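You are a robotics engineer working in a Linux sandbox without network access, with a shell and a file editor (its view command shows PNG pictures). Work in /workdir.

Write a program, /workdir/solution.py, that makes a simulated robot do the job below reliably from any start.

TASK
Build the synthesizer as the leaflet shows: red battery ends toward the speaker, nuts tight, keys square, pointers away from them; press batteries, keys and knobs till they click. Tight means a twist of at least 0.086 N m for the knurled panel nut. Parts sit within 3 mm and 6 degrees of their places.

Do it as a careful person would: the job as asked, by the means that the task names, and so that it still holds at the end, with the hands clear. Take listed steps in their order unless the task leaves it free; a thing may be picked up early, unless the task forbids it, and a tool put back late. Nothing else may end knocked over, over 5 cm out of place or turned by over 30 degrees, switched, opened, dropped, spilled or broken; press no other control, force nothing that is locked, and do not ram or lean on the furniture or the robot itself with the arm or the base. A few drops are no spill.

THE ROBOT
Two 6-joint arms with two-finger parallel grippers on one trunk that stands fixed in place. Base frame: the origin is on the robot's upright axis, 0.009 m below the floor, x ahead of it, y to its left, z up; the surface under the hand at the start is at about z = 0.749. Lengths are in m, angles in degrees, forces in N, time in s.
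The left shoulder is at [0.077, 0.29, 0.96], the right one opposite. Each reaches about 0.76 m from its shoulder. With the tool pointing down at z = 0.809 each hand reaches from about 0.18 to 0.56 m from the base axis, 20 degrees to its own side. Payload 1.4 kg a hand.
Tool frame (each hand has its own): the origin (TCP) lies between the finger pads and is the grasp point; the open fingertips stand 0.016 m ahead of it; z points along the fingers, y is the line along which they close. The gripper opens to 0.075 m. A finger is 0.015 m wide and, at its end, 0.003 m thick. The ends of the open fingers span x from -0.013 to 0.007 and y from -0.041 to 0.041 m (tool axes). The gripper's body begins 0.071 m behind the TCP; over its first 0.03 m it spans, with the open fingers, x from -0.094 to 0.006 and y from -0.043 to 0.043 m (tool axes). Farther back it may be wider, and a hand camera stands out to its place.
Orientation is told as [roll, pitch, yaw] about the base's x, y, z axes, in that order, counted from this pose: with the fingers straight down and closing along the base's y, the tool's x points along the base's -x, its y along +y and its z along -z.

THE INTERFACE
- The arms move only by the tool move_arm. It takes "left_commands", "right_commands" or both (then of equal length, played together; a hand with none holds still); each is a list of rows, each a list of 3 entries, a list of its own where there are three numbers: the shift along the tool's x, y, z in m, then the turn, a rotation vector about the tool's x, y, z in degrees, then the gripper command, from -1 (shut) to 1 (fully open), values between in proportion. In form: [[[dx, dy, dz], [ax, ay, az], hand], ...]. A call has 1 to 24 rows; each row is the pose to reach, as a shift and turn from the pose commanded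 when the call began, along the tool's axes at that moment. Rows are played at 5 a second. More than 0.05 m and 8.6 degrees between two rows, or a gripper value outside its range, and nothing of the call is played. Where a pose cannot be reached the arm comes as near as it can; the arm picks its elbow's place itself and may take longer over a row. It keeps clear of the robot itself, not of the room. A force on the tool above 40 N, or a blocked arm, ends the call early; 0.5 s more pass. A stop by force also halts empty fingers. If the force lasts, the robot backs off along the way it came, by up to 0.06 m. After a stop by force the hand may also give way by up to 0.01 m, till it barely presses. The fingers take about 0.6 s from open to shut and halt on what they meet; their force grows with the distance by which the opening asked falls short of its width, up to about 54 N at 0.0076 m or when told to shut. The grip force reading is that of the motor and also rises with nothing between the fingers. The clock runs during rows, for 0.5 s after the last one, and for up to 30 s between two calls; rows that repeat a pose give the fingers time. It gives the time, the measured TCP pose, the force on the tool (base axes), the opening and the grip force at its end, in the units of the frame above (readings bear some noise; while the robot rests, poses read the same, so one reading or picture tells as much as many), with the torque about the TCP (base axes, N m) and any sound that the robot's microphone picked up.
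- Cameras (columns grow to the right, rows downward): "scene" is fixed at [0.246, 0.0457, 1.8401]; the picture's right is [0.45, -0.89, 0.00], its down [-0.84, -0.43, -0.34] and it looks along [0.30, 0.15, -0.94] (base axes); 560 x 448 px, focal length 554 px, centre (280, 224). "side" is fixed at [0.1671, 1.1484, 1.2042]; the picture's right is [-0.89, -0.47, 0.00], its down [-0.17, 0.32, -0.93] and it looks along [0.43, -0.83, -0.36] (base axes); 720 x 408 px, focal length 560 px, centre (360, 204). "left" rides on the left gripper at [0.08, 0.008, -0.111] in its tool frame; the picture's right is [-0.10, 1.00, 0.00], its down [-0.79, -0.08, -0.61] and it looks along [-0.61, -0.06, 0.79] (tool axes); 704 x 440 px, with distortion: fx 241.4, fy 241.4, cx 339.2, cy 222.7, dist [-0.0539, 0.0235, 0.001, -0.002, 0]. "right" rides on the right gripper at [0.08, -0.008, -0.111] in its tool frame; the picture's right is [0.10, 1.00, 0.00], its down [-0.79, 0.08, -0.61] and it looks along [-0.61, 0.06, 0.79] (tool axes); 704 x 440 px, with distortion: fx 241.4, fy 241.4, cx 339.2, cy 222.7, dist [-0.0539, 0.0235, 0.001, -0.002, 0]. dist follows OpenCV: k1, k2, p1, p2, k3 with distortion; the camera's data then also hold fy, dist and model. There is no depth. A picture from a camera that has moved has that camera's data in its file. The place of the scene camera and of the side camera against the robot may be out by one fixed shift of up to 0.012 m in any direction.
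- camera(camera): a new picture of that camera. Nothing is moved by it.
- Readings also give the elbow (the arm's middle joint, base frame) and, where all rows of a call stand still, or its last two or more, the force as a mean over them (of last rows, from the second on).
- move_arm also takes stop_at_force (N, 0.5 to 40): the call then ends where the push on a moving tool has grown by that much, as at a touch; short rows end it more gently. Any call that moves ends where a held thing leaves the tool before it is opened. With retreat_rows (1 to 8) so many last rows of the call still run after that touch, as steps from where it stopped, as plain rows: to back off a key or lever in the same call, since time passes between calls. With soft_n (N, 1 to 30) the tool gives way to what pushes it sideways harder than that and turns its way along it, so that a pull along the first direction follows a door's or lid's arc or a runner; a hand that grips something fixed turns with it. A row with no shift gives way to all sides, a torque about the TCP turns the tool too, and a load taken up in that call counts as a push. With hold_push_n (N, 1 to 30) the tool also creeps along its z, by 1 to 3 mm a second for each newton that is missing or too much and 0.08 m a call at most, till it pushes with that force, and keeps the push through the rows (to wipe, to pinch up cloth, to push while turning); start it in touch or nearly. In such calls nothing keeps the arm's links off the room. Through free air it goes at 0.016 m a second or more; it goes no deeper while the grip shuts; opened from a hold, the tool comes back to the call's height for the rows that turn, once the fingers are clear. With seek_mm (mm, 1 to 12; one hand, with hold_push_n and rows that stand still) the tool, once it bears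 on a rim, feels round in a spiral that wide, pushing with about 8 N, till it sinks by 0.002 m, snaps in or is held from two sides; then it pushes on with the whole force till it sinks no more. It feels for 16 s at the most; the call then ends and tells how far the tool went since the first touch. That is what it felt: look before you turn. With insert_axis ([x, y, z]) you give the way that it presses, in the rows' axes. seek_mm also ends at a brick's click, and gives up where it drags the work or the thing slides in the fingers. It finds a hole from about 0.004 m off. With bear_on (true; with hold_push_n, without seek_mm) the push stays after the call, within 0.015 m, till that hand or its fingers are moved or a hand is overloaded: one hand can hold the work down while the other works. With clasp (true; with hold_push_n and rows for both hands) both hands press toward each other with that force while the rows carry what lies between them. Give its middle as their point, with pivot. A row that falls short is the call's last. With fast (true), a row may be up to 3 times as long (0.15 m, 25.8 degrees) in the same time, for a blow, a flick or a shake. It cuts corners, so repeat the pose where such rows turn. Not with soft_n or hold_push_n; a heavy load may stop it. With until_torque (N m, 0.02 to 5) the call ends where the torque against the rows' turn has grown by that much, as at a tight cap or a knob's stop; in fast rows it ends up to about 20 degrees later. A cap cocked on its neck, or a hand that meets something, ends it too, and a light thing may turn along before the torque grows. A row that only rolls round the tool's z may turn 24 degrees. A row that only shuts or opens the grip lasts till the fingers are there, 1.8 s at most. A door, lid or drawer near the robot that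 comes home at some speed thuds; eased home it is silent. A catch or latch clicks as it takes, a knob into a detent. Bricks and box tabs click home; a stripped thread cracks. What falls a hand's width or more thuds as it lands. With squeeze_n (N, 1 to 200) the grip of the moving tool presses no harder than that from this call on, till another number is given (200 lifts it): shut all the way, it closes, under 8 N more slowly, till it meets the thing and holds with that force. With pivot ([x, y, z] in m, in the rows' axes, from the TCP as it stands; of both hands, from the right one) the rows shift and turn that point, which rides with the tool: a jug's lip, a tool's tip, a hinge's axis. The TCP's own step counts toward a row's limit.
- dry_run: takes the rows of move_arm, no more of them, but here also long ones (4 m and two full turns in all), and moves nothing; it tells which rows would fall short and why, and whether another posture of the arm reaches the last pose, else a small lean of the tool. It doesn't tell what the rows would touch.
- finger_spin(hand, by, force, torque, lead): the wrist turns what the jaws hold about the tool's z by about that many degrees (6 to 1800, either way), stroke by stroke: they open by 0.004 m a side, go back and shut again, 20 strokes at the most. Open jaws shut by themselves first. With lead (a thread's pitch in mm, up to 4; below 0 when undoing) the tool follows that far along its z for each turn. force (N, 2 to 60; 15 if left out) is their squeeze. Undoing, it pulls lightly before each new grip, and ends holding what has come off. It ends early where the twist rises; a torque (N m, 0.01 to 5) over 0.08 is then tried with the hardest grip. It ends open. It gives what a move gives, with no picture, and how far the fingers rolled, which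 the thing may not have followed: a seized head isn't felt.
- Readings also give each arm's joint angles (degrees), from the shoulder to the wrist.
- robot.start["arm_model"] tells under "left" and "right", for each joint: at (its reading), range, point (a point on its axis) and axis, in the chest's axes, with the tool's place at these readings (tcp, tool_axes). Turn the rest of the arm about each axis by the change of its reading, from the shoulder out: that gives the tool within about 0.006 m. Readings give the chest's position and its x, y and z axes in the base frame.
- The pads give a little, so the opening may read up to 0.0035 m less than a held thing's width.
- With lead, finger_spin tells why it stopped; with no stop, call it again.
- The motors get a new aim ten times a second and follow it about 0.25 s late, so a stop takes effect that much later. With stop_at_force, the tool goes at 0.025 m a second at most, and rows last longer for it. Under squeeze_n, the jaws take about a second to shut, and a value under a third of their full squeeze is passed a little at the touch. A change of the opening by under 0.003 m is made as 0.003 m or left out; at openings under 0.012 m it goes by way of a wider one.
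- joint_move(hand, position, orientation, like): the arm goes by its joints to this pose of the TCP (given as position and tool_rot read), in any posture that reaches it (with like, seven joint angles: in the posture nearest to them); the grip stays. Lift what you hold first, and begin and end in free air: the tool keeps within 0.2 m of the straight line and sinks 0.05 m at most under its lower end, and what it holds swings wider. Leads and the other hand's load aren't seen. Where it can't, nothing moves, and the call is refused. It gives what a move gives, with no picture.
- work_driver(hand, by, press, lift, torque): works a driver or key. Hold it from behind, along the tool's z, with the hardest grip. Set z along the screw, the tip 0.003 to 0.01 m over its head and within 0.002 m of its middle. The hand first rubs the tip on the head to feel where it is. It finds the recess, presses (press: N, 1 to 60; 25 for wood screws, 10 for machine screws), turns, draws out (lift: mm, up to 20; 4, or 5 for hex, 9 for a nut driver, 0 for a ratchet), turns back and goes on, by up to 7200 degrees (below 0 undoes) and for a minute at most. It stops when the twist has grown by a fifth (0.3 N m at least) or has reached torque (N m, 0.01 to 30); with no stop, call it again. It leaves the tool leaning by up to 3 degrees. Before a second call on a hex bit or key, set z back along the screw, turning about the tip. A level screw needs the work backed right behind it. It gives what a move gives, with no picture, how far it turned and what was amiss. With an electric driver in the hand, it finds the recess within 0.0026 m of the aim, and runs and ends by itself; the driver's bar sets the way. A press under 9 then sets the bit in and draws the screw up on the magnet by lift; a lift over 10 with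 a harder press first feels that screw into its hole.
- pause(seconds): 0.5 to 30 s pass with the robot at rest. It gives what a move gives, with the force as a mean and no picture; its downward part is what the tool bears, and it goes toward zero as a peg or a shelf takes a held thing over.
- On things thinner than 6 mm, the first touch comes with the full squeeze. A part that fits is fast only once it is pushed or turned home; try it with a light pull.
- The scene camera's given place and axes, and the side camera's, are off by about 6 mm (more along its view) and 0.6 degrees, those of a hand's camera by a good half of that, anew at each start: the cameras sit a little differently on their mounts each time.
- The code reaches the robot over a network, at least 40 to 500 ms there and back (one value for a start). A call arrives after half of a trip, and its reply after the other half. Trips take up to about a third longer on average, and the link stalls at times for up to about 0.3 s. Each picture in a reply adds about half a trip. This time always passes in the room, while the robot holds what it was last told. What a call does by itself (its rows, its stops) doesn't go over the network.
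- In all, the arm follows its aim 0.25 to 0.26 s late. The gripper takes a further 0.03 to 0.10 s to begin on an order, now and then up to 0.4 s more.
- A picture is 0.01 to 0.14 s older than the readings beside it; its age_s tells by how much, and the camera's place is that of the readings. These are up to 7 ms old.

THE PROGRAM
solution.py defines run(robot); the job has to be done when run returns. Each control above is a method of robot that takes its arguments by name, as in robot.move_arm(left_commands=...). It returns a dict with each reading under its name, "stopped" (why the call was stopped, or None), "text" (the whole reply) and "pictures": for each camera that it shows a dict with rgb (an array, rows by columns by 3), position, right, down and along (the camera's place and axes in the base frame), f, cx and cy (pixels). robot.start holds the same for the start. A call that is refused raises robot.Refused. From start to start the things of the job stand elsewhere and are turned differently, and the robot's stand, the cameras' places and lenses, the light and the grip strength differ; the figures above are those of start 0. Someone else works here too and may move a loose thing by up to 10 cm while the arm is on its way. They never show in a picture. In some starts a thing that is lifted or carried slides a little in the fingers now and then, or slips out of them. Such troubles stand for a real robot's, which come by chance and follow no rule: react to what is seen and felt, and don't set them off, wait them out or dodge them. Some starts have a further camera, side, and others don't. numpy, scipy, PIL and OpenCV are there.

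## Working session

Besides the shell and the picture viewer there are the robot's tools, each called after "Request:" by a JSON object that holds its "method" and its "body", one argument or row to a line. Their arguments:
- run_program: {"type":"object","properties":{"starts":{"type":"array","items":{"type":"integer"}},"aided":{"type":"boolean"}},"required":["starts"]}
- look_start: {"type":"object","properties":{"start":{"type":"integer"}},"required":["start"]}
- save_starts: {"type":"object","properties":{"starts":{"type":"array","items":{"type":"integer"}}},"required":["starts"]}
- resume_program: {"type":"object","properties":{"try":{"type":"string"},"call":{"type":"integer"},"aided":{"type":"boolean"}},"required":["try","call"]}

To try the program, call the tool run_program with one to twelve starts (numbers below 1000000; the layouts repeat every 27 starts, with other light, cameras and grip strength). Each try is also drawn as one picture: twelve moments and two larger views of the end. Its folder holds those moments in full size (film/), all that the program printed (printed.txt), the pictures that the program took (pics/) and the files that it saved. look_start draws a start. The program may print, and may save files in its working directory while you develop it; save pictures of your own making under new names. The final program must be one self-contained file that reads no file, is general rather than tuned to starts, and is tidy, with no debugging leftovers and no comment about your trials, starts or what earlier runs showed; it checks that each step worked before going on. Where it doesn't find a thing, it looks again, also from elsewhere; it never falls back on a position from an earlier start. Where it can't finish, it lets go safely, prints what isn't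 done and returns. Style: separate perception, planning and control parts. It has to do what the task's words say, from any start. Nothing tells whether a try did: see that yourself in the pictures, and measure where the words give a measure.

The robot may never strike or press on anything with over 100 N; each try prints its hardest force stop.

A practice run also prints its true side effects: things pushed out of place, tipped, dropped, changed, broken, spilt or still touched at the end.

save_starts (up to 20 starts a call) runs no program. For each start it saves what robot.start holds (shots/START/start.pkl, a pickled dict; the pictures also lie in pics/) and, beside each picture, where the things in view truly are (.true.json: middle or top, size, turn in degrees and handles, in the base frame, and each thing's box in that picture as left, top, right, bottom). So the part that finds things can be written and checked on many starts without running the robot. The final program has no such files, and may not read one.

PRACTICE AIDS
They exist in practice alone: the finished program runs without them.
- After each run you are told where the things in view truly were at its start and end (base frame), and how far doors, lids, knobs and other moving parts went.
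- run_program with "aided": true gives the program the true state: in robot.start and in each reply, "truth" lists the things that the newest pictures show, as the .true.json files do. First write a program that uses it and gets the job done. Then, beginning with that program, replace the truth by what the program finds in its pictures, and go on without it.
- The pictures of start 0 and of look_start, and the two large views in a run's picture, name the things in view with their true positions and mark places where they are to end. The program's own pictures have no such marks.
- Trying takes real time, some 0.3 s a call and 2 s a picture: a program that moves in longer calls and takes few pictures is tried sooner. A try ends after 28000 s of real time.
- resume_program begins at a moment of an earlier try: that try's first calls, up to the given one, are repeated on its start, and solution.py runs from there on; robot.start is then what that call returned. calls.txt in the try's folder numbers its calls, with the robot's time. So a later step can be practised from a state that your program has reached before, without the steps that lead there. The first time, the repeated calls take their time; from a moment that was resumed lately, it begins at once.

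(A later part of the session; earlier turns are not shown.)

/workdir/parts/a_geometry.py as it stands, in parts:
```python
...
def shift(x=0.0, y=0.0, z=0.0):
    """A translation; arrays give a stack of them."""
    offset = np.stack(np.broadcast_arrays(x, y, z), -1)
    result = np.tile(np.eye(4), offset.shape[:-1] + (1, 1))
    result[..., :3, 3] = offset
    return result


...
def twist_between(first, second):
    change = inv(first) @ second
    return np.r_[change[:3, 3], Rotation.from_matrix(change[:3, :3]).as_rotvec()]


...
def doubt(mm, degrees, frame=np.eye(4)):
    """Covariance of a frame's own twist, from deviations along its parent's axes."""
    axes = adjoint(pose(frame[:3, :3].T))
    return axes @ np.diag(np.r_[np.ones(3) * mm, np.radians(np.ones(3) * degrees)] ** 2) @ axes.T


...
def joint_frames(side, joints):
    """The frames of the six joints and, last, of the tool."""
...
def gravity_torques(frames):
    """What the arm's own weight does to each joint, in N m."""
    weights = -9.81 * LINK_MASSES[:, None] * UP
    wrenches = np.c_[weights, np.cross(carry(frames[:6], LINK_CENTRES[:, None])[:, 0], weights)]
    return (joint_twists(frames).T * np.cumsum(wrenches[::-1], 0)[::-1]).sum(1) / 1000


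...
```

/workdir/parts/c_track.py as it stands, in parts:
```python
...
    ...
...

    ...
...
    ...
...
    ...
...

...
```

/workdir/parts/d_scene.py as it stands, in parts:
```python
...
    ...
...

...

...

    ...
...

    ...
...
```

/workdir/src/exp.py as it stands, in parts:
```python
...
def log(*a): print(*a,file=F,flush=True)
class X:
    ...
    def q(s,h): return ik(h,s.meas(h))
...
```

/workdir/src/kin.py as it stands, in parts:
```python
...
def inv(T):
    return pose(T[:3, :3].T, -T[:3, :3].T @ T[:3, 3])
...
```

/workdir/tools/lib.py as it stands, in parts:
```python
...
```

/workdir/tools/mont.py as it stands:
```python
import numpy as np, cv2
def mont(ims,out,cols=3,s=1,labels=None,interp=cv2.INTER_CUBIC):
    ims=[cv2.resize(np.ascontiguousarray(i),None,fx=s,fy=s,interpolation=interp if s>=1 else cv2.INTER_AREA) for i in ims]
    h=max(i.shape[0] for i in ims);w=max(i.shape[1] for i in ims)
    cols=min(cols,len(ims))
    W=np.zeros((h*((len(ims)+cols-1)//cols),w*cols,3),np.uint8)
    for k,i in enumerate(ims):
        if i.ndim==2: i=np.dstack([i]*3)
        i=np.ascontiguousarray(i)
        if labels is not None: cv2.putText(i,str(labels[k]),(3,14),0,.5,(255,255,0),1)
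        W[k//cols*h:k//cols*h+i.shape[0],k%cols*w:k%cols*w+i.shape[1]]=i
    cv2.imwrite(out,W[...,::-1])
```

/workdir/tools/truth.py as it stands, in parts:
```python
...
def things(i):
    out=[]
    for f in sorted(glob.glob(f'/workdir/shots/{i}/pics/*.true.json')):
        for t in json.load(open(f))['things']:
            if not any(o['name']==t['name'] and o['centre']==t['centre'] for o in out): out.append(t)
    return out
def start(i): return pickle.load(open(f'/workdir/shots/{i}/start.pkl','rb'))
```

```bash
    solids = [block(0, 0, 251.8, 57.4, 0, 2.9, "slate", weight=0.6)]
    solids += [drum(x, 0, 2.75, 2.9, 2.95) for x in STUDS] + [drum(x, y, 3.85, 2.9, 2.95) for x, y in KEY_PLACES]
    for colour, (x, y) in KNOB_PLACES.items():
        solids += [drum(x, y, 12.8, 2.9, 2.93, colour), drum(x, y, 9.55, 2.9, 2.96, "slate"), drum(x, y, 3.85, 2.9, 3)]
    return Shape(solids)


def battery_shape():
    return Shape([drum(0, 0, 7, -25, 11, "teal"), lathe(0, 0, [(7, 11), (7, 23), (6, 24)], "red")])


def speaker_shape():
    return Shape([drum(0, 0, 11, -10, 0), drum(0, 0, 20, 0, 10), drum(0, 0, 17, 10, 10.05, "black")])


def nut_shape():
    return Shape([drum(0, 0, 5, -6.5, -2.5), drum(0, 0, 8.3, -2.5, 6.5, creases=True), drum(0, 0, 2.6, 6.5, 6.55)])


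def key_shape():
    lower, upper = block(0, 0, 18, 18, -6.5, -4.5, bevel=0.6), block(0, 0, 16, 16, 4.5, 6.5, bevel=0.6)
    return Shape([Solid(np.vstack([lower.points, upper.points]), "white")])


def knob_shape(colour):
    return Shape([drum(0, 0, 8.9, -8, 8, colour), drum(0, 0, 3.2, -8.05, -8, weight=0),
                  block(0, 4.7, 2.7, 7.4, 8, 8.1, "black" if colour == "yellow" else "white", weight=2)])


def tray_shape():
    length, width = TRAY_SIZE
    return Shape([block(0, 0, length, width, 0, TRAY_HEIGHT, creases=True, weight=0.3),
                  block(0, 0, length - 10, width - 10, TRAY_HEIGHT, TRAY_HEIGHT + 0.05, "felt", weight=0.3)])


# A finger from tip to root: z, front x, back x, inner y and outer y from the pad's plane.
FINGER = np.array([[14, 5.6, -5, 0, 2.7], [-12, 5.3, -27.8, 0.5, 7.5],
                   [-51.4, 5.9, -65, 3.9, 23.1], [-66, 5.7, -65, 2.8, 23.6]])
FINGERTIP = 16.0


def finger_shape(opening):
    def section(index, sign):
        z, front, back, inner, outer = FINGER[index]
        return [(x, sign * (opening / 2 + y), z)
                for x, y in ((front, inner), (back, inner), (front, outer), (back, 0.7 * outer))]
    solids = [Solid(section(k, sign) + section(k + 1, sign), "rubber", weight=k < 2)
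              for sign in (-1, 1) for k in range(3)]
    return Shape(solids + [block(-44, 0, 100, 100, -95, -64, "rubber", weight=0),
                           drum(-44, 0, 35, -260, -95, "rubber", facets=8, weight=0)])
E
cat > c_track.py <<'E'
# =============================================================================
# Perception 1: fitting a shape's edges to a picture
# =============================================================================

class Picture:
    """A camera's picture and its lens. Points are given in the camera's frame."""

    def __init__(self, data):
        self.rgb = data["rgb"]
        self.size = np.array(self.rgb.shape[1::-1])
        self.focal, self.centre = data["f"], np.array([data["cx"], data["cy"]])
        self.distortion = np.array(data.get("dist", np.zeros(5)), float)
        axes = Rotation.from_matrix(np.transpose([data["right"], data["down"], data["along"]]))
        self.reported = pose(axes.as_matrix(), np.multiply(data["position"], 1000))
        self.covered = np.zeros(self.rgb.shape[:2], np.uint8)
        self.smooth = cv2.GaussianBlur(self.rgb.astype(np.float32), (0, 0), 0.7)
        self.blurs = {}

    def project(self, points):
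        x, y = np.moveaxis(points[..., :2] / np.maximum(points[..., 2:], 1), -1, 0)
        k1, k2, p1, p2, k3 = self.distortion
        r = np.minimum(x * x + y * y, 6)
        gain = 1 + r * (k1 + r * (k2 + r * k3)) + np.clip(2 * (p1 * y + p2 * x), -0.1, 0.1)
        return np.stack([x * gain + p2 * r, y * gain + p1 * r], -1) * self.focal + self.centre

    def rays(self, pixels):
        flat = (np.reshape(pixels, (-1, 1, 2)) - self.centre) / self.focal
        return np.c_[cv2.undistortPoints(flat, np.eye(3), self.distortion)[:, 0], np.ones(len(flat))]

    def sample(self, pixels, image=None):
        """Colours at a two-dimensional array of pixel positions."""
        return cv2.remap(self.smooth if image is None else image, pixels.astype(np.float32), None,
                         cv2.INTER_LINEAR, borderMode=cv2.BORDER_REPLICATE)

    def log_blur(self, pixels):
        if pixels not in self.blurs:
            self.blurs[pixels] = cv2.GaussianBlur(cv2.log(self.smooth + 25), (0, 0), pixels)
        return self.blurs[pixels]

    def shows(self, points):
        pixels = self.project(points)
        inside = (points[..., Z] > 20) & (pixels > 3).all(-1) & (pixels < self.size - 4).all(-1)
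        column, row = pixels[inside].astype(int).T
        inside[inside] = self.covered[row, column] == 0
        return inside

    def cover(self, shape, view):
        """Marks where the camera's own gripper hides the view."""
        for solid in shape.solids:
            points = carry(view, solid.points)
            if points[:, Z].min() > 5:
                between = (points[:, None] + points[None]).reshape(-1, 3) / 2
                cv2.fillConvexPoly(self.covered, cv2.convexHull(self.project(between).round().astype(np.int32)), 1)
        self.covered[int(0.7 * self.size[1]):] = 1
        self.covered = cv2.dilate(self.covered, np.ones((5, 5), np.uint8))


def trace(placed, rays):
    """Depth and colour that rays from the camera meet among (shape, view) pairs."""
    depth, colour = np.full(len(rays), np.inf), np.full((len(rays), 3), np.nan)
    directions = unit(rays)
    for shape, view in placed:
        middle = view[:3, 3]
        if (directions @ middle).max() ** 2 > middle @ middle - shape.radius ** 2:
            shape.cast(-middle @ view[:3, :3], rays @ view[:3, :3], depth, colour)
    return depth, colour


class Outline:
    """Points on those edges of a shape that a picture should show, view being its pose in the camera."""
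    FEWEST = 8

    def __init__(self, picture, shape, view, others, spacing):
        self.picture = picture
        first, second = (shape.sides @ inv(view)[:, 3] > 0).T
        shown = (first != second) | (first & second & shape.sharp)
        edges = shape.edges[shown]
        ends = np.clip(picture.project(carry(view, edges)), -300, 1000)
        counts = norm(ends[:, 0] - ends[:, 1], axis=1) * shape.weights[shown] / spacing
        run = np.r_[0, np.cumsum(counts)]
        marks = np.arange(0.5, run[-1])
        index = np.searchsorted(run, marks) - 1
        along = edges[index, 1] - edges[index, 0]
        self.points = edges[index, 0] + along * ((marks - run[index]) / counts[index])[:, None]
        self.along, self.contrast = unit(along), np.zeros_like(along)
        self.keep(picture.shows(carry(view, self.points)))
        if len(self.points):
            self.drop_hidden(view, [(shape, view)] + others)
        self.share = len(self.points) / max(len(marks), 1)
        self.usable = len(self.points) >= self.FEWEST

    def keep(self, which):
        self.points, self.along, self.contrast = self.points[which], self.along[which], self.contrast[which]

    def drop_hidden(self, view, placed):
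        """Also notes which way the colour should change across each edge, where that is known."""
        pixels, normals = self.in_picture(view)
        beside = self.picture.rays([pixels - 0.8 * normals, pixels + 0.8 * normals])
        depth, colour = trace(placed, np.vstack([carry(view, self.points), beside]))
        _, before, after = np.split(colour, 3)
        dark_before, dark_after = (side[:, 0] == COLOURS["rubber"][0] for side in (before, after))
        change = np.nan_to_num(after - before) + 200.0 * (dark_before * 1 - dark_after)[:, None]
        self.contrast = unit(change) * (norm(change, axis=1, keepdims=True) > 50)
        self.keep((depth[:len(pixels)] > 0.997) & ~(dark_before & dark_after))

    def in_picture(self, view):
        pixels, ahead = self.picture.project(carry(view, [self.points, self.points + 0.1 * self.along]))
        return pixels, unit(ahead - pixels)[:, ::-1] * [1, -1]

    def motion(self, view, directions):
        """How far each point moves along a direction in the picture, for each part of a twist."""
        points = carry(view, self.points)
        pull = np.c_[directions, -(directions * points[:, :2]).sum(1) / points[:, Z]]
        pull = pull * self.picture.focal / points[:, 2:] @ view[:3, :3]
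        return np.c_[pull, np.cross(self.points, pull)]

    def match(self, view, span):
        """The likeliest edge within span pixels of each point: its place, normal and strength."""
        pixels, normals = self.in_picture(view)
        steps = np.arange(-span - 1.5, span + 1.6, 0.5)
        line = pixels[:, None] + normals[:, None] * steps[:, None]
        profile = sum(self.picture.sample(line + normals[:, None, ::-1] * [k, -k]) for k in (-1, 0, 1)) / 3
        change = profile[:, 2:] - profile[:, :-2]
        slope = norm(change, axis=2)
        middle, steps = slope[:, 1:-1], steps[2:-2]
        peak = (middle >= slope[:, 2:]) & (middle > slope[:, :-2]) & (middle > 4)
        peak &= (change[:, 1:-1] * self.contrast[:, None]).sum(2) >= 0.3 * middle * self.contrast.any(1)[:, None]
        relative = (middle / (profile[:, 2:-2].mean(2) + 25)) ** 2
        strength = peak * relative / (relative + 0.01)
        best = (strength * np.exp(-0.85 * (steps / span) ** 2)).argmax(1)
        rows = np.arange(len(best))
        low, top, high = (slope[rows, best + k] for k in range(3))
        offset = steps[best] + 0.25 * np.clip((low - high) / np.minimum(low - 2 * top + high, -1e-6), -1, 1)
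        return pixels + normals * offset[:, None], normals, strength[rows, best]


Fit = namedtuple("Fit", "score view share information pull")


def refine(picture, shape, others, expected, spread, view):
    """Moves a view till the shape's edges lie on the picture's, held to the expected view by its spread."""
    spacing = np.clip(shape.radius * picture.focal / norm(view[:3, 3]) / 12, 1.2, 3)
    stiffness = inv(spread + doubt(0.3, 0.1))
    for spans in ((3.5, 2.5), (2, 2)):
        outline = Outline(picture, shape, view, others, spacing)
        if not outline.usable:
            return Fit(0, view, 0, None, None)
        trust = 12 / (1 + len(outline.points) / 40)
        for span in spans:
            found, normals, strength = outline.match(view, span)
            motion = outline.motion(view, normals)
            for _ in range(3):
                miss = ((found - picture.project(carry(view, outline.points))) * normals).sum(1)
                weighted = motion.T * trust * strength / (1 + (miss / (0.4 * span)) ** 2) ** 2
                information, pull = weighted @ motion, weighted @ miss
                step = np.linalg.solve(information + stiffness, pull - stiffness @ twist_between(expected, view))
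                view = moved(view, step)
    score = (strength * np.exp(-0.8 * miss ** 2)).mean()
    return Fit(score, view, outline.share, information, pull - information @ step)


def likely_views(picture, shape, others, expected, spread):
    """A coarse-to-fine random search for the few views, within the spread, that lie best on edges."""
    outline = Outline(picture, shape, expected, others, 2)
    if not outline.usable:
        return [expected]
    random = np.random.default_rng(len(outline.points))
    outline.keep(random.permutation(len(outline.points))[:160])
    pixels, normals = (a.astype(np.float32) for a in outline.in_picture(expected))
    root = np.linalg.cholesky(spread + doubt(0.1, 0.01))
    motion = np.stack([outline.motion(expected, normals * 0 + axis) for axis in np.eye(2)], 1).reshape(-1, 6) @ root
    metric = motion.T @ motion / len(pixels)
    reach = np.sqrt(np.trace(metric))
    if reach < 1.5:
        return [expected]
    guesses = np.vstack([np.zeros(6), 1.3 * random.normal(size=(int(min(100 * reach, 1500)), 6))])
    known, contrast = outline.contrast.any(1), outline.contrast.astype(np.float32)
    for blur in np.repeat([b for b in (3.5, 2.4, 1.6) if b < reach / 4] + [1.0], 2):
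        image = picture.log_blur(blur)
        places = pixels + (guesses @ motion.T).astype(np.float32).reshape(len(guesses), -1, 2)
        across = normals * np.float32(blur)
        change = picture.sample(places + across, image) - picture.sample(places - across, image)
        slope = np.where(known, np.einsum("ijk,jk->ij", change, contrast).clip(0),
                         np.sqrt(np.einsum("ijk,ijk->ij", change, change)))
        merit = (slope / (slope + 0.25)).mean(1) - 0.001 * (guesses ** 2).sum(1)
        best = guesses[np.argsort(-merit)[:int(np.clip(2 * reach, 8, 30))]]
        jitter = np.linalg.cholesky(inv(2 * np.eye(6) + 0.75 * metric / blur ** 2))
        guesses = np.vstack([best, np.repeat(best, 20, 0) + random.normal(size=(20 * len(best), 6)) @ jitter.T])
    distinct = []
    for guess in best:
        if all((guess - other) @ metric @ (guess - other) > 6 for other in distinct):
            distinct.append(guess)
    return [moved(expected, root @ guess) for guess in distinct[:3]]


def locate(picture, shape, others, expected, spread):
    fits = [refine(picture, shape, others, expected, spread, view)
            for view in likely_views(picture, shape, others, expected, spread)]
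    return max(fits, key=lambda fit: fit.score)


# =============================================================================
# Perception 2: one Kalman filter over the arms' errors and all poses
# =============================================================================

class Belief:
    """The joint covariance of members that each own some slots and can be corrected."""

    def __init__(self):
        self.covariance = np.zeros((0, 0))
        self.members = []

    def enrol(self, member, covariance):
        size = len(self.covariance)
        self.covariance = np.pad(self.covariance, (0, len(covariance)))
        self.covariance[size:, size:] = covariance
        self.members.append(member)
        return slice(size, size + len(covariance))

    def fade(self, slots, memory, noise):
        """Keeps that share of the errors in these slots and adds fresh ones."""
        self.covariance[slots] *= np.reshape(memory, (-1, 1))
        self.covariance[:, slots] *= memory
        self.covariance[slots, slots] += noise

    def expect(self, camera, body):
        """A body's view in a camera, how it depends on the slots, and its spread."""
        place = body.pose
        sensitivity = adjoint(inv(place)) @ (body.sensitivity() - camera.sensitivity())
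        return inv(camera.pose) @ place, sensitivity, sensitivity @ self.covariance @ sensitivity.T

    def surprise(self, camera, body, fit):
        """By how many standard deviations a fit differs from what was expected."""
        view, _, spread = self.expect(camera, body)
        push = np.linalg.solve(np.eye(6) + fit.information @ spread,
                               fit.information @ twist_between(view, fit.view) + fit.pull)
        return np.sqrt(push @ spread @ push)

    def fuse(self, camera, body, fit):
        total = np.zeros(len(self.covariance))
        for _ in range(3):
            view, sensitivity, spread = self.expect(camera, body)
            gain = self.covariance @ sensitivity.T @ inv(np.eye(6) + fit.information @ spread)
            step = gain @ (fit.information @ (sensitivity @ total - twist_between(fit.view, view)) + fit.pull) - total
            for member in self.members:
                member.correct(step[member.slots])
            total += step
            if abs(step).max() < 1:
                break
        shrunk = self.covariance - gain @ fit.information @ (sensitivity @ self.covariance)
        self.covariance = (shrunk + shrunk.T) / 2


class ArmModel:
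    """Where a tool truly is. Each joint is off its reading by a constant, by sag and by some wander."""
    OFFSET_DOUBT = (0.7, 1, 1, 2.5, 2.5, 2.5)
    SAG, SAG_DOUBT = (0, 0.05, 0.25, 0.45, 1.4, 0), (0, 0.06, 0.2, 0.3, 0.6, 0)
    WANDER = np.array([0.08, 0.05, 0.07, 0.12, 0.2, 0.1])

    def __init__(self, belief, side):
        self.belief, self.side = belief, side
        self.errors = np.array([np.zeros(6), self.SAG, np.zeros(6)])
        self.slots = belief.enrol(self, np.diag(np.r_[self.OFFSET_DOUBT, self.SAG_DOUBT, self.WANDER] ** 2))
        self.reading, self.opening = np.zeros(6), 0.0
        self.torques = self.frames = None
        self.read(self.reading, self.opening)

    def read(self, joints, opening):
        travel = abs(joints - self.reading)
        memory = np.exp(-travel / 4 - travel.max() / 40)
        self.belief.fade(slice(self.slots.stop - 6, self.slots.stop), memory,
                         np.diag((1 - memory ** 2) * self.WANDER ** 2))
        self.errors[2] *= memory
        self.reading, self.opening = joints, opening
        self.torques = gravity_torques(joint_frames(self.side, joints))
        self.correct(np.zeros(18))

    def correct(self, step):
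        self.errors += step.reshape(3, 6)
        self.frames = joint_frames(self.side, self.reading + self.error(self.torques))

    def error(self, torques):
        return self.errors[0] + self.errors[1] * torques + self.errors[2]

    @property
    def pose(self):
        return self.frames[-1]

    def sensitivity(self):
        result = np.zeros((6, len(self.belief.covariance)))
        twists = np.radians(joint_twists(self.frames))
        result[:, self.slots] = np.hstack([twists, twists * self.torques, twists])
        return result

    def reading_for(self, tool):
        """The joint readings at which the tool truly has this pose."""
        joints = solve_joints(self.side, tool)
        rough = joints - self.error(self.torques)
        return joints - self.error(gravity_torques(joint_frames(self.side, rough)))


class Body:
    """A thing with a pose in its parent, which is an arm, another body or None."""

    def __init__(self, belief, name, shape=None):
        self.belief, self.name, self.shape = belief, name, shape
        self.kind = name.split()[-1]
        self.parent, self.local = None, np.eye(4)
        self.slots = belief.enrol(self, np.zeros((6, 6)))

    def put(self, parent, local, spread):
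        self.parent, self.local = parent, local
        self.belief.fade(self.slots, 0, spread)
        return self

    def loosen(self, spread):
        self.belief.fade(self.slots, 1, spread)

    def correct(self, step):
        if step.any():
            self.local = moved(self.local, step)

    @property
    def pose(self):
        return self.local if self.parent is None else self.parent.pose @ self.local

    def sensitivity(self):
        result = np.zeros((6, len(self.belief.covariance))) if self.parent is None else self.parent.sensitivity()
        result[:, self.slots] = adjoint(self.pose)
        return result
E
cat > d_scene.py <<'E'
def read_tool(reply, side):
    """The tool's pose as the motors read it."""
    rotation = Rotation.from_euler("xyz", reply[side + "_tool_rot"], degrees=True).as_matrix()
    return pose(rotation, np.multiply(reply[side + "_position"], 1000)) @ FINGERS_DOWN


Shot = namedtuple("Shot", "side picture joints opening")


class Scene:
    """All that is known about the arms, their cameras and the things on the table."""
    TABLE_HEIGHT = 743

    def __init__(self, start):
        self.belief = belief = Belief()
        self.arms = {side: ArmModel(belief, side) for side in SHOULDERS}
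        self.mounts, self.cameras, self.fingers = {}, {}, {}
        self.table = Body(belief, "table").put(None, shift(z=self.TABLE_HEIGHT), doubt((0, 0, 10), 0))
        self.trays = [Body(belief, side + " tray", tray_shape()) for side in SHOULDERS]
        self.plinth = Body(belief, "plinth", plinth_shape())
        self.batteries = [Body(belief, "battery", battery_shape()) for _ in HOLDERS]
        self.speaker = Body(belief, "speaker", speaker_shape())
        self.board = Body(belief, "circuit board", board_shape())
        self.panel = Body(belief, "front panel", panel_shape())
        self.nuts = [Body(belief, "nut", nut_shape()) for _ in STUDS]
        self.knobs = [Body(belief, colour + " knob", knob_shape(colour)) for colour in KNOB_PLACES]
        self.keys = [Body(belief, "key", key_shape()) for _ in KEY_PLACES]
        self.parts = [self.plinth, *self.batteries, self.speaker, self.board, self.panel,
                      *self.nuts, *self.knobs, *self.keys]
        for side, arm in self.arms.items():
            tool = read_tool(start, side)
            arm.read(solve_joints(side, tool), 1000 * start[side + "_opening"])
            self.mounts[side] = inv(tool) @ Picture(start["pictures"][side]).reported
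            self.cameras[side] = Body(belief, "camera").put(arm, self.mounts[side], doubt((2, 2, 4), 0.25))
            self.fingers[side] = Body(belief, "fingers").put(arm, np.eye(4), doubt(0.3, 0.1))

    def shot(self, side, data):
        picture = Picture(data)
        joints = solve_joints(side, picture.reported @ inv(self.mounts[side]))
        return Shot(side, picture, joints, self.arms[side].opening)

    def recall(self, shot):
        """Sets the arm's model to the moment of a shot; gives the camera's pose."""
        self.arms[shot.side].read(shot.joints, shot.opening)
        return self.cameras[shot.side].pose

    def mask_gripper(self, shot):
        shot.picture.covered[:] = 0
        shot.picture.cover(finger_shape(round(shot.opening)), inv(self.cameras[shot.side].local))

    def placed(self, side, without):
        """The shapes around, with their views in one hand's camera."""
        camera = inv(self.cameras[side].pose)
        things = [(body.shape, body.pose) for body in self.trays + self.parts if body.parent and body is not without]
        things += [(finger_shape(round(arm.opening)), arm.pose) for arm in self.arms.values() if arm.side != side]
        return [(shape, camera @ place) for shape, place in things]

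    def measure(self, shot, body):
        expected, _, spread = self.belief.expect(self.cameras[shot.side], body)
        return locate(shot.picture, body.shape, self.placed(shot.side, body), expected, spread)

    def track(self, shot, body, least=0.4):
        """Corrects all estimates by a body's edges in a shot; gives the fit, or None if it isn't seen there."""
        fit, camera = self.measure(shot, body), self.cameras[shot.side]
        if fit.score < least or self.belief.surprise(camera, body, fit) > 7:
            return None
        self.belief.fuse(camera, body, fit)
        return fit

    def track_fingers(self, shot):
        """Finds how the camera sits on its hand from the fingers' outline."""
        self.fingers[shot.side].shape = finger_shape(shot.opening)
        return self.track(shot, self.fingers[shot.side], 0.6)
E
sed -i 's/^def finger_shape/@functools.cache\ndef finger_shape/' b_shapes.py; sed -i 's/^import itertools/import functools\nimport itertools/' a_geometry.py
cd /workdir && cat > tools/lib.py <<'E'
import os; os.environ['OPENBLAS_NUM_THREADS']='1'
import sys,glob,pickle,time,json; sys.path[:0]=['/workdir/tools']
for _f in sorted(glob.glob('/workdir/parts/[a-y]_*.py')): exec(compile(open(_f).read(),_f,'exec'))
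from mont import mont; import truth
cv2.setNumThreads(1); np.set_printoptions(precision=2,suppress=True,linewidth=170)
def draw(sc,shot,s=2,bodies=None,crop=None):
    im=cv2.resize(shot.picture.rgb,None,fx=s,fy=s,interpolation=cv2.INTER_CUBIC); C=inv(sc.cameras[shot.side].pose); U=[]
    for b in bodies or sc.trays+sc.parts:
        if b.parent is None: continue
        o=Outline(shot.picture,b.shape,C@b.pose,sc.placed(shot.side,b),2/s)
        if len(o.points): u=((o.in_picture(C@b.pose)[0]+.5)*s).astype(int); im[u[:,1],u[:,0]]=(0,255,255); U.append(u)
    if crop and U: u=np.vstack(U); a=np.maximum(u.min(0)-crop,0); e=u.max(0)+crop; im=im[a[1]:e[1],a[0]:e[0]]
    return im
def tpose(t):
    T=shift(*np.multiply(t['centre'],1000))@turn(Z,t['yaw']); k=t['name'].split()[-1]
    return T@{'plinth':shift(z=-33),'board':shift(z=-12),'panel':shift(z=-1.5),'battery':turn(Y,90)}.get(k,np.eye(4))
E
cat > /tmp/a.py <<'E'
exec(open('tools/lib.py').read())
for st in (28,33,36,39,49,53):
    d=glob.glob(f'runs/008_start{st}')[0]; L=[l for l in pickle.load(open(d+'/log.pkl','rb')) if l['tag']=='survey']; S=pickle.load(open(d+'/start.pkl','rb')); t0=time.time()
    sc=Scene(S); shots=[sc.shot(l['cam'],l['pic']) for l in L]; TT={}
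    print(st,'fingers',np.array([(f.score if f else 0) for f in (sc.track_fingers(s) for s in shots[::2])]),time.time()-t0)
    for b in (sc.plinth,sc.board,sc.panel):
        t=[t for t in truth.things(st%27) if b.name in t['name']][0]; TT[b]=tpose(t); z=TT[sc.plinth][2,3]
        b.put(sc.table,shift(z=-z)@TT[b],{'plinth':doubt((3,3,0),(0,0,1)),'panel':doubt((3,3,2),(0,0,1)),'board':doubt(3,(3,7,1))}[b.kind])
    out=[]
    for s in shots[4:8]+shots[:4]+shots[:7:-1]:
        sc.recall(s); sc.mask_gripper(s)
        for b in TT:
            f=sc.measure(s,b)
            if f.share<.3: continue
            su=sc.belief.surprise(sc.cameras[s.side],b,f); out.append('%s%s %.2f/%.1f'%(s.side[0],b.kind[:2],f.score,su))
            if f.score>.42: sc.belief.fuse(sc.cameras[s.side],b,f)
    print(' '.join(out)); print(time.time()-t0,*[twist_between(TT[b],b.pose)[:3] for b in TT]); print(*[a.errors[:2].ravel() for a in sc.arms.values()],sep='\n')
E
python3 /tmp/a.py
```

```text
28 fingers [0.93 0.85 0.86 0.84 0.91 0.87 0.85] 0.16114068031311035
lpl 0.73/1.9 lpl 0.67/2.4 lbo 0.77/2.9 lpa 0.72/1.4 lpa 0.70/3.6 lpl 0.69/3.5 lbo 0.67/3.2 lbo 0.78/2.0 lbo 0.78/2.1 lbo 0.81/0.8 rpa 0.17/3.4 rpl 0.67/2.9 rpa 0.72/0.9 rpl 0.63/3.5 rpa 0.80/3.0 rbo 0.60/1.4 rpa 0.86/2.6 rpa 0.75/4.6
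0.6246886253356934 [-6.07  0.27 -8.42] [ -0.93 -10.27  -8.33] [-0.89 -3.18 -8.44]
[ 0.3   0.07  0.66  0.38 -1.04 -2.86  0.    0.05  0.11  0.1   1.4   0.  ]
[ 0.98  0.18  0.65 -1.55  1.32 -5.35  0.    0.03  0.15  0.31  1.41  0.  ]
33 fingers [0.94 0.9  0.9  0.88 0.94 0.81 0.81] 0.15642070770263672
lpl 0.67/1.8 lbo 0.71/1.2 lpl 0.65/2.1 lpa 0.63/1.6 lpa 0.62/3.1 lpl 0.67/3.1 lpl 0.65/4.3 lbo 0.75/3.4 lbo 0.67/1.4 lpl 0.68/1.6 lbo 0.63/2.7 lpa 0.68/1.7 rpa 0.61/3.6 rpl 0.56/4.8 rpa 0.41/2.1 rpl 0.65/4.3 rbo 0.39/1.8 rpa 0.43/2.2 rpa 0.58/4.3 rpa 0.58/2.2
0.5501081943511963 [ 0.99 10.31 -6.25] [ -7.97 -14.03  -3.41] [-6.42 -2.12 -5.71]
[ 0.27 -0.07  0.46  1.47 -1.7  -0.67  0.    0.04  0.12  0.11  1.42  0.  ]
[ 1.91 -2.04  0.87 -4.74  1.17 -2.05  0.    0.02  0.48  0.25  1.39  0.  ]
36 fingers [0.91 0.88 0.93 0.89 0.92 0.87 0.94] 0.13019680976867676
lpl 0.62/2.2 lpl 0.64/2.5 lbo 0.67/2.0 lpa 0.61/2.1 lpa 0.59/1.7 lpl 0.63/1.8 lbo 0.68/1.5 lbo 0.71/1.7 lbo 0.75/1.0 lbo 0.71/1.2 rpa 0.17/1.6 rpl 0.64/1.9 rpa 0.71/0.9 rpl 0.63/4.5 rbo 0.67/2.0 rpa 0.78/3.0 rbo 0.66/2.3 rpa 0.80/2.9 rpa 0.80/4.0
0.5791995525360107 [-5.13 -1.88 -4.54] [-0.68  6.9  -2.28] [ 1.16  4.27 -2.44]
[-0.55 -1.3   0.32 -2.65 -1.25  0.1   0.    0.06  0.17  0.25  1.41  0.  ]
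[-1.28 -0.02  0.25 -1.38 -2.25  1.48  0.    0.01  0.11  0.42  1.41  0.  ]
39 fingers [0.88 0.9  0.91 0.9  0.89 0.85 0.93] 0.14189887046813965
lpl 0.61/2.0 lpl 0.68/4.6 lbo 0.70/1.8 lpa 0.56/1.9 lpl 0.66/4.5 lpa 0.50/3.5 lpl 0.59/1.7 lbo 0.73/3.5 lbo 0.75/2.6 lbo 0.74/1.4 rpa 0.67/3.1 rpl 0.55/4.1 rbo 0.56/6.6 rpl 0.54/2.5 rbo 0.45/2.3 rpa 0.63/5.3 rpl 0.56/1.3 rbo 0.47/1.6 rpa 0.83/3.8 rpa 0.62/1.7
0.5873258113861084 [-9.45  1.78 -9.64] [-0.2  12.24 -8.36] [ 2.16  9.   -8.09]
[-1.19 -0.11  0.44 -4.05 -3.09 -3.87  0.    0.03  0.14  0.27  1.4   0.  ]
[-0.38 -0.31  0.83 -3.19 -0.34 -0.9   0.    0.04  0.14  0.35  1.4   0.  ]
49 fingers [0.86 0.78 0.89 0.88 0.92 0.9  0.91] 0.13895010948181152
lpl 0.66/2.4 lpl 0.71/3.1 lbo 0.73/1.0 lpa 0.62/1.1 lpl 0.75/2.8 lpa 0.55/1.3 lpl 0.66/2.8 lbo 0.67/2.2 lbo 0.75/2.9 lbo 0.74/1.1 rpa 0.65/1.8 rpl 0.73/1.8 rpl 0.71/3.2 rpa 0.81/1.6 rpl 0.69/2.3 rbo 0.63/1.2 rpa 0.78/3.1 rbo 0.56/4.5 rpa 0.80/1.5 rpl 0.69/3.6
0.5642924308776855 [-2.72  1.56 -9.27] [-1.35 -5.39 -8.  ] [-2.95  0.4  -8.02]
[ 0.81 -0.25  1.12 -0.76  0.87  0.21  0.    0.05  0.1   0.1   1.42  0.  ]
[ 0.13 -0.27  1.03 -2.36 -0.58 -3.67  0.    0.04  0.16  0.28  1.39  0.  ]
53 fingers [0.93 0.87 0.88 0.86 0.94 0.88 0.85] 0.13323616981506348
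lpl 0.68/0.8 lpl 0.60/1.4 lbo 0.75/1.6 lpa 0.61/2.1 lpa 0.53/2.4 lpl 0.60/2.3 lbo 0.64/3.8 lbo 0.69/1.8 lpl 0.68/1.3 lbo 0.71/3.3 rpa 0.24/1.8 rpl 0.61/1.8 rpa 0.74/2.0 rpl 0.63/4.2 rpa 0.82/2.6 rbo 0.69/2.4 rpa 0.84/2.4 rpa 0.79/4.5
0.5436611175537109 [ 4.21  0.43 -9.91] [ 2.34 -2.49 -8.7 ] [ 2.83 -3.04 -8.05]
[-0.52 -0.48  0.9  -1.06 -1.33 -0.97  0.    0.06  0.18  0.13  1.41  0.  ]
[-1.16  0.36  0.48  0.18 -1.37  0.07  0.    0.05  0.15  0.23  1.41  0.  ]
```

```bash
cd /workdir && cat > tools/ident.py <<'E'
exec(open('tools/lib.py').read())
from scipy.optimize import minimize
D=[]
for d in sorted(glob.glob('runs/008_*')+glob.glob('runs/005_*')):
    st=int(d.split('start')[1]); L=[l for l in pickle.load(open(d+'/log.pkl','rb')) if l['tag'] in('survey','plinth','circuit','speaker','battery','panel nut')]
    S=pickle.load(open(d+'/start.pkl','rb')) if '008' in d else truth.start(st)
    sc=Scene(S); shots=[sc.shot(l['cam'],l['pic']) for l in L]; TT={}
    for s in shots[::3]: sc.track_fingers(s)
    P0=sc.belief.covariance.copy(); C0={h:sc.cameras[h].local for h in sc.arms}
    for b in (sc.plinth,sc.board,sc.panel):
        t=[t for t in truth.things(st%27) if b.name in t['name']][0]; TT[b]=tpose(t); z=TT[sc.plinth][2,3]; sc.table.put(None,shift(z=z),doubt((0,0,.3),0)) if b is sc.plinth else 0
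        b.put(sc.table,shift(z=-z)@TT[b],{'plinth':doubt((.3,.3,0),(0,0,.3)),'panel':doubt((.3,.3,.3),(0,0,.3)),'board':doubt(1.5,(3,7,.5))}[b.kind])
    P1=sc.belief.covariance.copy(); B0={b:b.local for b in list(TT)+list(sc.cameras.values())+[sc.table]}; F=[]
    order=list(range(len(L))) if '005' in d else [4,5,6,7,0,1,2,3,13,12,11,10,9,8]
    for i in order:
        s=shots[i]; sc.recall(s); sc.mask_gripper(s)
        for b in TT:
            f=sc.measure(s,b)
            if f.share>.3 and f.score>.5: sc.belief.fuse(sc.cameras[s.side],b,f); F.append((i,b,f))
    # linear model about the final estimate
    rows=[];rhs=[];JJ=[];idx=[]; x0=np.zeros(len(P1))
    for b in B0: x0[b.slots]=twist_between(b.local,B0[b])
    for i,b,f in F:
        s=shots[i]; sc.recall(s); a=sc.arms[s.side]; v,J,_=sc.belief.expect(sc.cameras[s.side],b); R=np.linalg.cholesky(f.information+1e-9*np.eye(6)).T
        Jq=R@J[:,a.slots][:,:6]; J[:,a.slots]=0; rows.append(R@J); JJ.append(Jq); idx.append(i)
        rhs.append(R@(twist_between(v,f.view)+np.linalg.solve(f.information,f.pull)-J@x0)+Jq@a.error(a.torques))
    A=np.vstack(rows); q=np.array([s.joints for s in shots]); side=np.array([s.side=='left' for s in shots]); tau=np.array([gravity_torques(joint_frames(s.side,s.joints)) for s in shots])
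    dq=np.array([q[i]-(q[i-1] if i and side[i]==side[i-1] else q[i]) for i in range(len(q))]); idx=np.repeat(idx,6)
    D.append(dict(K=A@P1@A.T,y=np.concatenate(rhs),J=np.vstack(JJ),tau=tau[idx],dq=dq[idx],q=q[idx],side=side[idx],idx=idx))
pickle.dump(D,open('v/ident.pkl','wb'))
E
cat > /tmp/b.py <<'E'
exec(open('tools/lib.py').read())
from scipy.optimize import minimize
D=pickle.load(open('v/ident.pkl','rb'))
FE=dict(off=lambda d:d['q']*0+1,sag=lambda d:d['tau'],gplay=lambda d:np.tanh(d['tau']/.05),dirn=lambda d:np.tanh(d['dq']/.5),scale=lambda d:(d['q']-[0,30,80,60,0,0])/100)
for use in (['off','sag'],['off','sag','dirn'],['off','sag','dirn','gplay','scale']):
    for d in D:
        d['F']=np.hstack([d['J']*FE[k](d) for k in use]); d['S']=d['side'][:,None]==d['side']; d['I']=d['idx'][:,None]==d['idx']
    n=6*len(use)
    def nll(x):
        m,s,w,e=x[:n]*.1,np.exp(x[n:2*n]),np.exp(x[2*n:-1]),np.exp(x[-1]); t=0; g=np.zeros(len(x))
        for d in D:
            F,J=d['F'],d['J']; K=d['K']+(F*s*s)@F.T*d['S']+(J*w*w)@J.T*d['I']+e*e*np.eye(len(F)); r=d['y']-F@m; Ki=inv(K); a=Ki@r; t+=(r@a+np.linalg.slogdet(K)[1])/2; W=Ki-np.outer(a,a)
            g+=np.r_[-F.T@a*.1,((W*d['S'])@F*F).sum(0)*s*s,((W*d['I'])@J*J).sum(0)*w*w,np.trace(W)*e*e]
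        return t,g
    o=minimize(nll,np.r_[np.zeros(n),np.zeros(6),-2*np.ones(n),0],jac=True,method='L-BFGS-B',options=dict(maxiter=250)); x=o.x
    print(use,round(o.fun,1),'wander',np.exp(x[2*n:]))
    for i,k in enumerate(use): print('  ',k,x[6*i:6*i+6]*.1,np.exp(x[n+6*i:n+6*i+6]))
E
time python3 tools/ident.py && time python3 /tmp/b.py
```

```text
['off', 'sag'] 3042.8 wander [0.25 0.12 0.   0.16 0.36 0.27 1.02]
   off [-0.12 -0.95  1.35 -0.25 -0.69 -1.57] [0.69 2.09 1.98 2.26 1.29 2.16]
   sag [ 0.    0.08 -0.19  0.37  0.02 -0.  ] [0.14 0.09 0.31 0.   0.82 0.14]
['off', 'sag', 'dirn'] 3023.5 wander [0.23 0.09 0.08 0.14 0.36 0.26 1.02]
   off [-0.12 -1.03  1.13 -0.21 -0.69 -1.56] [0.7  2.   1.83 2.27 1.28 2.16]
   sag [ 0.    0.09 -0.15  0.31 -0.11 -0.  ] [0.14 0.08 0.28 0.   0.92 0.14]
   dirn [-0.11 -0.03  0.01 -0.02 -0.07  0.  ] [0.   0.06 0.   0.   0.   0.  ]
['off', 'sag', 'dirn', 'gplay', 'scale'] 2874.3 wander [0.08 0.08 0.   0.11 0.25 0.26 1.07]
   off [-0.18 -0.41 -0.01 -0.07 -0.75 -1.65] [0.62 1.55 2.12 2.4  1.3  2.11]
   sag [ 0.    0.07  0.04  0.07 -0.79  0.  ] [0.14 0.   0.09 0.08 0.02 0.14]
   dirn [-0.11 -0.04 -0.02 -0.02 -0.04 -0.07] [0.   0.04 0.   0.   0.   0.  ]
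   gplay [ 0.   -0.41 -0.01  0.13  0.26  0.  ] [0.14 0.14 0.14 0.   0.   0.14]
   scale [0.02 1.02 0.79 0.12 0.85 0.25] [1.17 1.29 0.7  0.   0.02 0.22]
real	0m9.667s
user	0m9.189s
sys	0m0.403s

real	0m9.174s
user	0m8.660s
sys	0m0.470s
```

```bash
cd /workdir && sed -i 's/rows.append(R@J); JJ.append(Jq)/rows.append(R@J); GG.append(np.hstack([R@adjoint(inv(b.pose)@fr) for fr in [shift(*SHOULDERS[s.side]),*a.frames[:5]]])); JJ.append(Jq)/; s/rows=\[\];rhs/GG=[];rows=[];rhs/; s/D.append(dict(K=/D.append(dict(G=np.vstack(GG),K=/' tools/ident.py && python3 tools/ident.py && python3 - <<'E'
s=open('/tmp/b.py').read()
s=s.replace("for use in (['off','sag'],['off','sag','dirn'],['off','sag','dirn','gplay','scale']):","""Q=lambda d:np.radians(d['q']-[0,30,80,60,0,0])
FE.update(s1=lambda d:np.sin(Q(d)),c1=lambda d:1-np.cos(Q(d)),s2=lambda d:np.sin(2*Q(d)),c2=lambda d:1-np.cos(2*Q(d)))
B=['off','sag','dirn','gplay']
for use in (B+['s1','c1'],B+[0,1,2,3,4,5],B+['s1','c1','s2','c2',0,1,2,3,4,5]):""").replace("d['J']*FE[k](d) for","d['J']*FE[k](d) if k in FE else d['G'][:,k::6]*(10 if k<3 else .01745) for")
open('tools/ident2.py','w').write(s)
E
time python3 tools/ident2.py
```

```text
['off', 'sag', 'dirn', 'gplay', 's1', 'c1'] 2866.6 wander [0.08 0.08 0.   0.11 0.25 0.26 1.07]
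   off [-0.21 -0.42  0.15 -0.09 -0.72 -1.83] [0.63 1.58 2.15 2.41 1.3  2.14]
   sag [ 0.    0.06 -0.03  0.22 -0.43  0.  ] [0.14 0.   0.01 0.   0.02 0.14]
   dirn [-0.11 -0.04 -0.01 -0.01 -0.03 -0.07] [0.   0.04 0.   0.   0.   0.  ]
   gplay [ 0.   -0.42  0.15  0.1   0.22  0.  ] [0.14 0.14 0.14 0.   0.   0.14]
   s1 [0.   0.6  0.51 0.1  0.44 0.18] [0.72 0.77 0.45 0.   0.01 0.14]
   c1 [ 0.1   0.11 -0.11 -0.23 -1.58  0.14] [0.01 0.32 0.17 0.18 0.1  0.01]
['off', 'sag', 'dirn', 'gplay', 0, 1, 2, 3, 4, 5] 2269.6 wander [0.08 0.02 0.   0.04 0.05 0.03 1.  ]
   off [-0.21  0.01  0.03 -0.05 -0.3  -0.84] [0.44 0.16 0.02 1.85 1.27 2.07]
   sag [ 0.    0.06  0.03  0.25 -0.8  -0.  ] [0.14 0.   0.   0.07 0.02 0.14]
   dirn [-0.09 -0.04 -0.01 -0.02 -0.02 -0.02] [0.   0.02 0.   0.   0.   0.  ]
   gplay [ 0.    0.01  0.03  0.1   0.23 -0.  ] [0.14 0.17 0.02 0.02 0.   0.14]
   0 [ 0.01 -0.04  0.06 -0.18  0.02  0.02] [0.73 0.06 0.01 0.24 0.   0.  ]
   1 [-0.03 -0.01 -0.01 -0.01 -0.01 -0.08] [0.21 0.08 0.08 0.08 0.08 0.  ]
   2 [-0.07 -0.07 -0.01 -0.03 -0.01 -0.12] [0.23 0.23 0.01 0.   0.   0.  ]
   3 [-0.04  0.08  0.09  0.11  0.31  0.3 ] [0.18 0.   0.   0.   0.04 0.14]
   4 [ 0.92 -0.01 -0.01 -0.03  0.05 -0.03] [0.39 0.32 0.17 0.02 0.14 0.  ]
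   5 [ 0.21  0.21 -0.1   0.09 -0.02  0.84] [0.14 0.14 0.1  0.   0.   0.15]
['off', 'sag', 'dirn', 'gplay', 's1', 'c1', 's2', 'c2', 0, 1, 2, 3, 4, 5] 2250.6 wander [0.07 0.01 0.   0.03 0.05 0.   1.  ]
   off [-0.19 -0.03 -0.01 -0.06 -0.29 -0.87] [0.42 0.1  0.02 1.85 1.28 2.07]
   sag [ 0.    0.06  0.08  0.01  0.1  -0.  ] [0.14 0.   0.   0.09 0.03 0.14]
   dirn [-0.09 -0.04 -0.01 -0.02 -0.02 -0.03] [0.   0.02 0.   0.   0.   0.  ]
   gplay [ 0.   -0.03 -0.01  0.11  0.26 -0.  ] [0.14 0.1  0.01 0.   0.   0.14]
   s1 [ 0.21  0.23 -0.26 -0.34  0.28 -0.03] [0.01 0.   0.   0.01 0.01 0.  ]
   c1 [-0.11  0.28  0.58 -0.1  -0.05  0.04] [0.03 0.35 0.   0.04 0.07 0.04]
   s2 [-0.04 -0.16  0.07  0.04  0.17  0.04] [0.   0.   0.   0.   0.01 0.03]
   c2 [ 0.03 -0.18 -0.12  0.04 -0.09 -0.02] [0.01 0.   0.   0.   0.01 0.  ]
   0 [-0.08  0.17  0.04 -0.09  0.03  0.03] [0.73 0.01 0.   0.22 0.   0.  ]
   1 [-0.03 -0.01 -0.01 -0.01 -0.01 -0.08] [0.21 0.08 0.08 0.08 0.08 0.01]
   2 [-0.   -0.   -0.08 -0.08 -0.04 -0.11] [0.19 0.19 0.06 0.07 0.   0.03]
   3 [-0.05  0.13  0.05  0.09  0.29  0.29] [0.17 0.01 0.   0.   0.04 0.14]
   4 [ 0.9   0.03  0.03  0.01  0.06 -0.09] [0.4  0.42 0.1  0.01 0.14 0.  ]
   5 [ 0.19  0.19 -0.11  0.05 -0.01  0.87] [0.15 0.15 0.12 0.   0.   0.15]
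real	0m10.315s
user	0m9.801s
sys	0m0.415s
```

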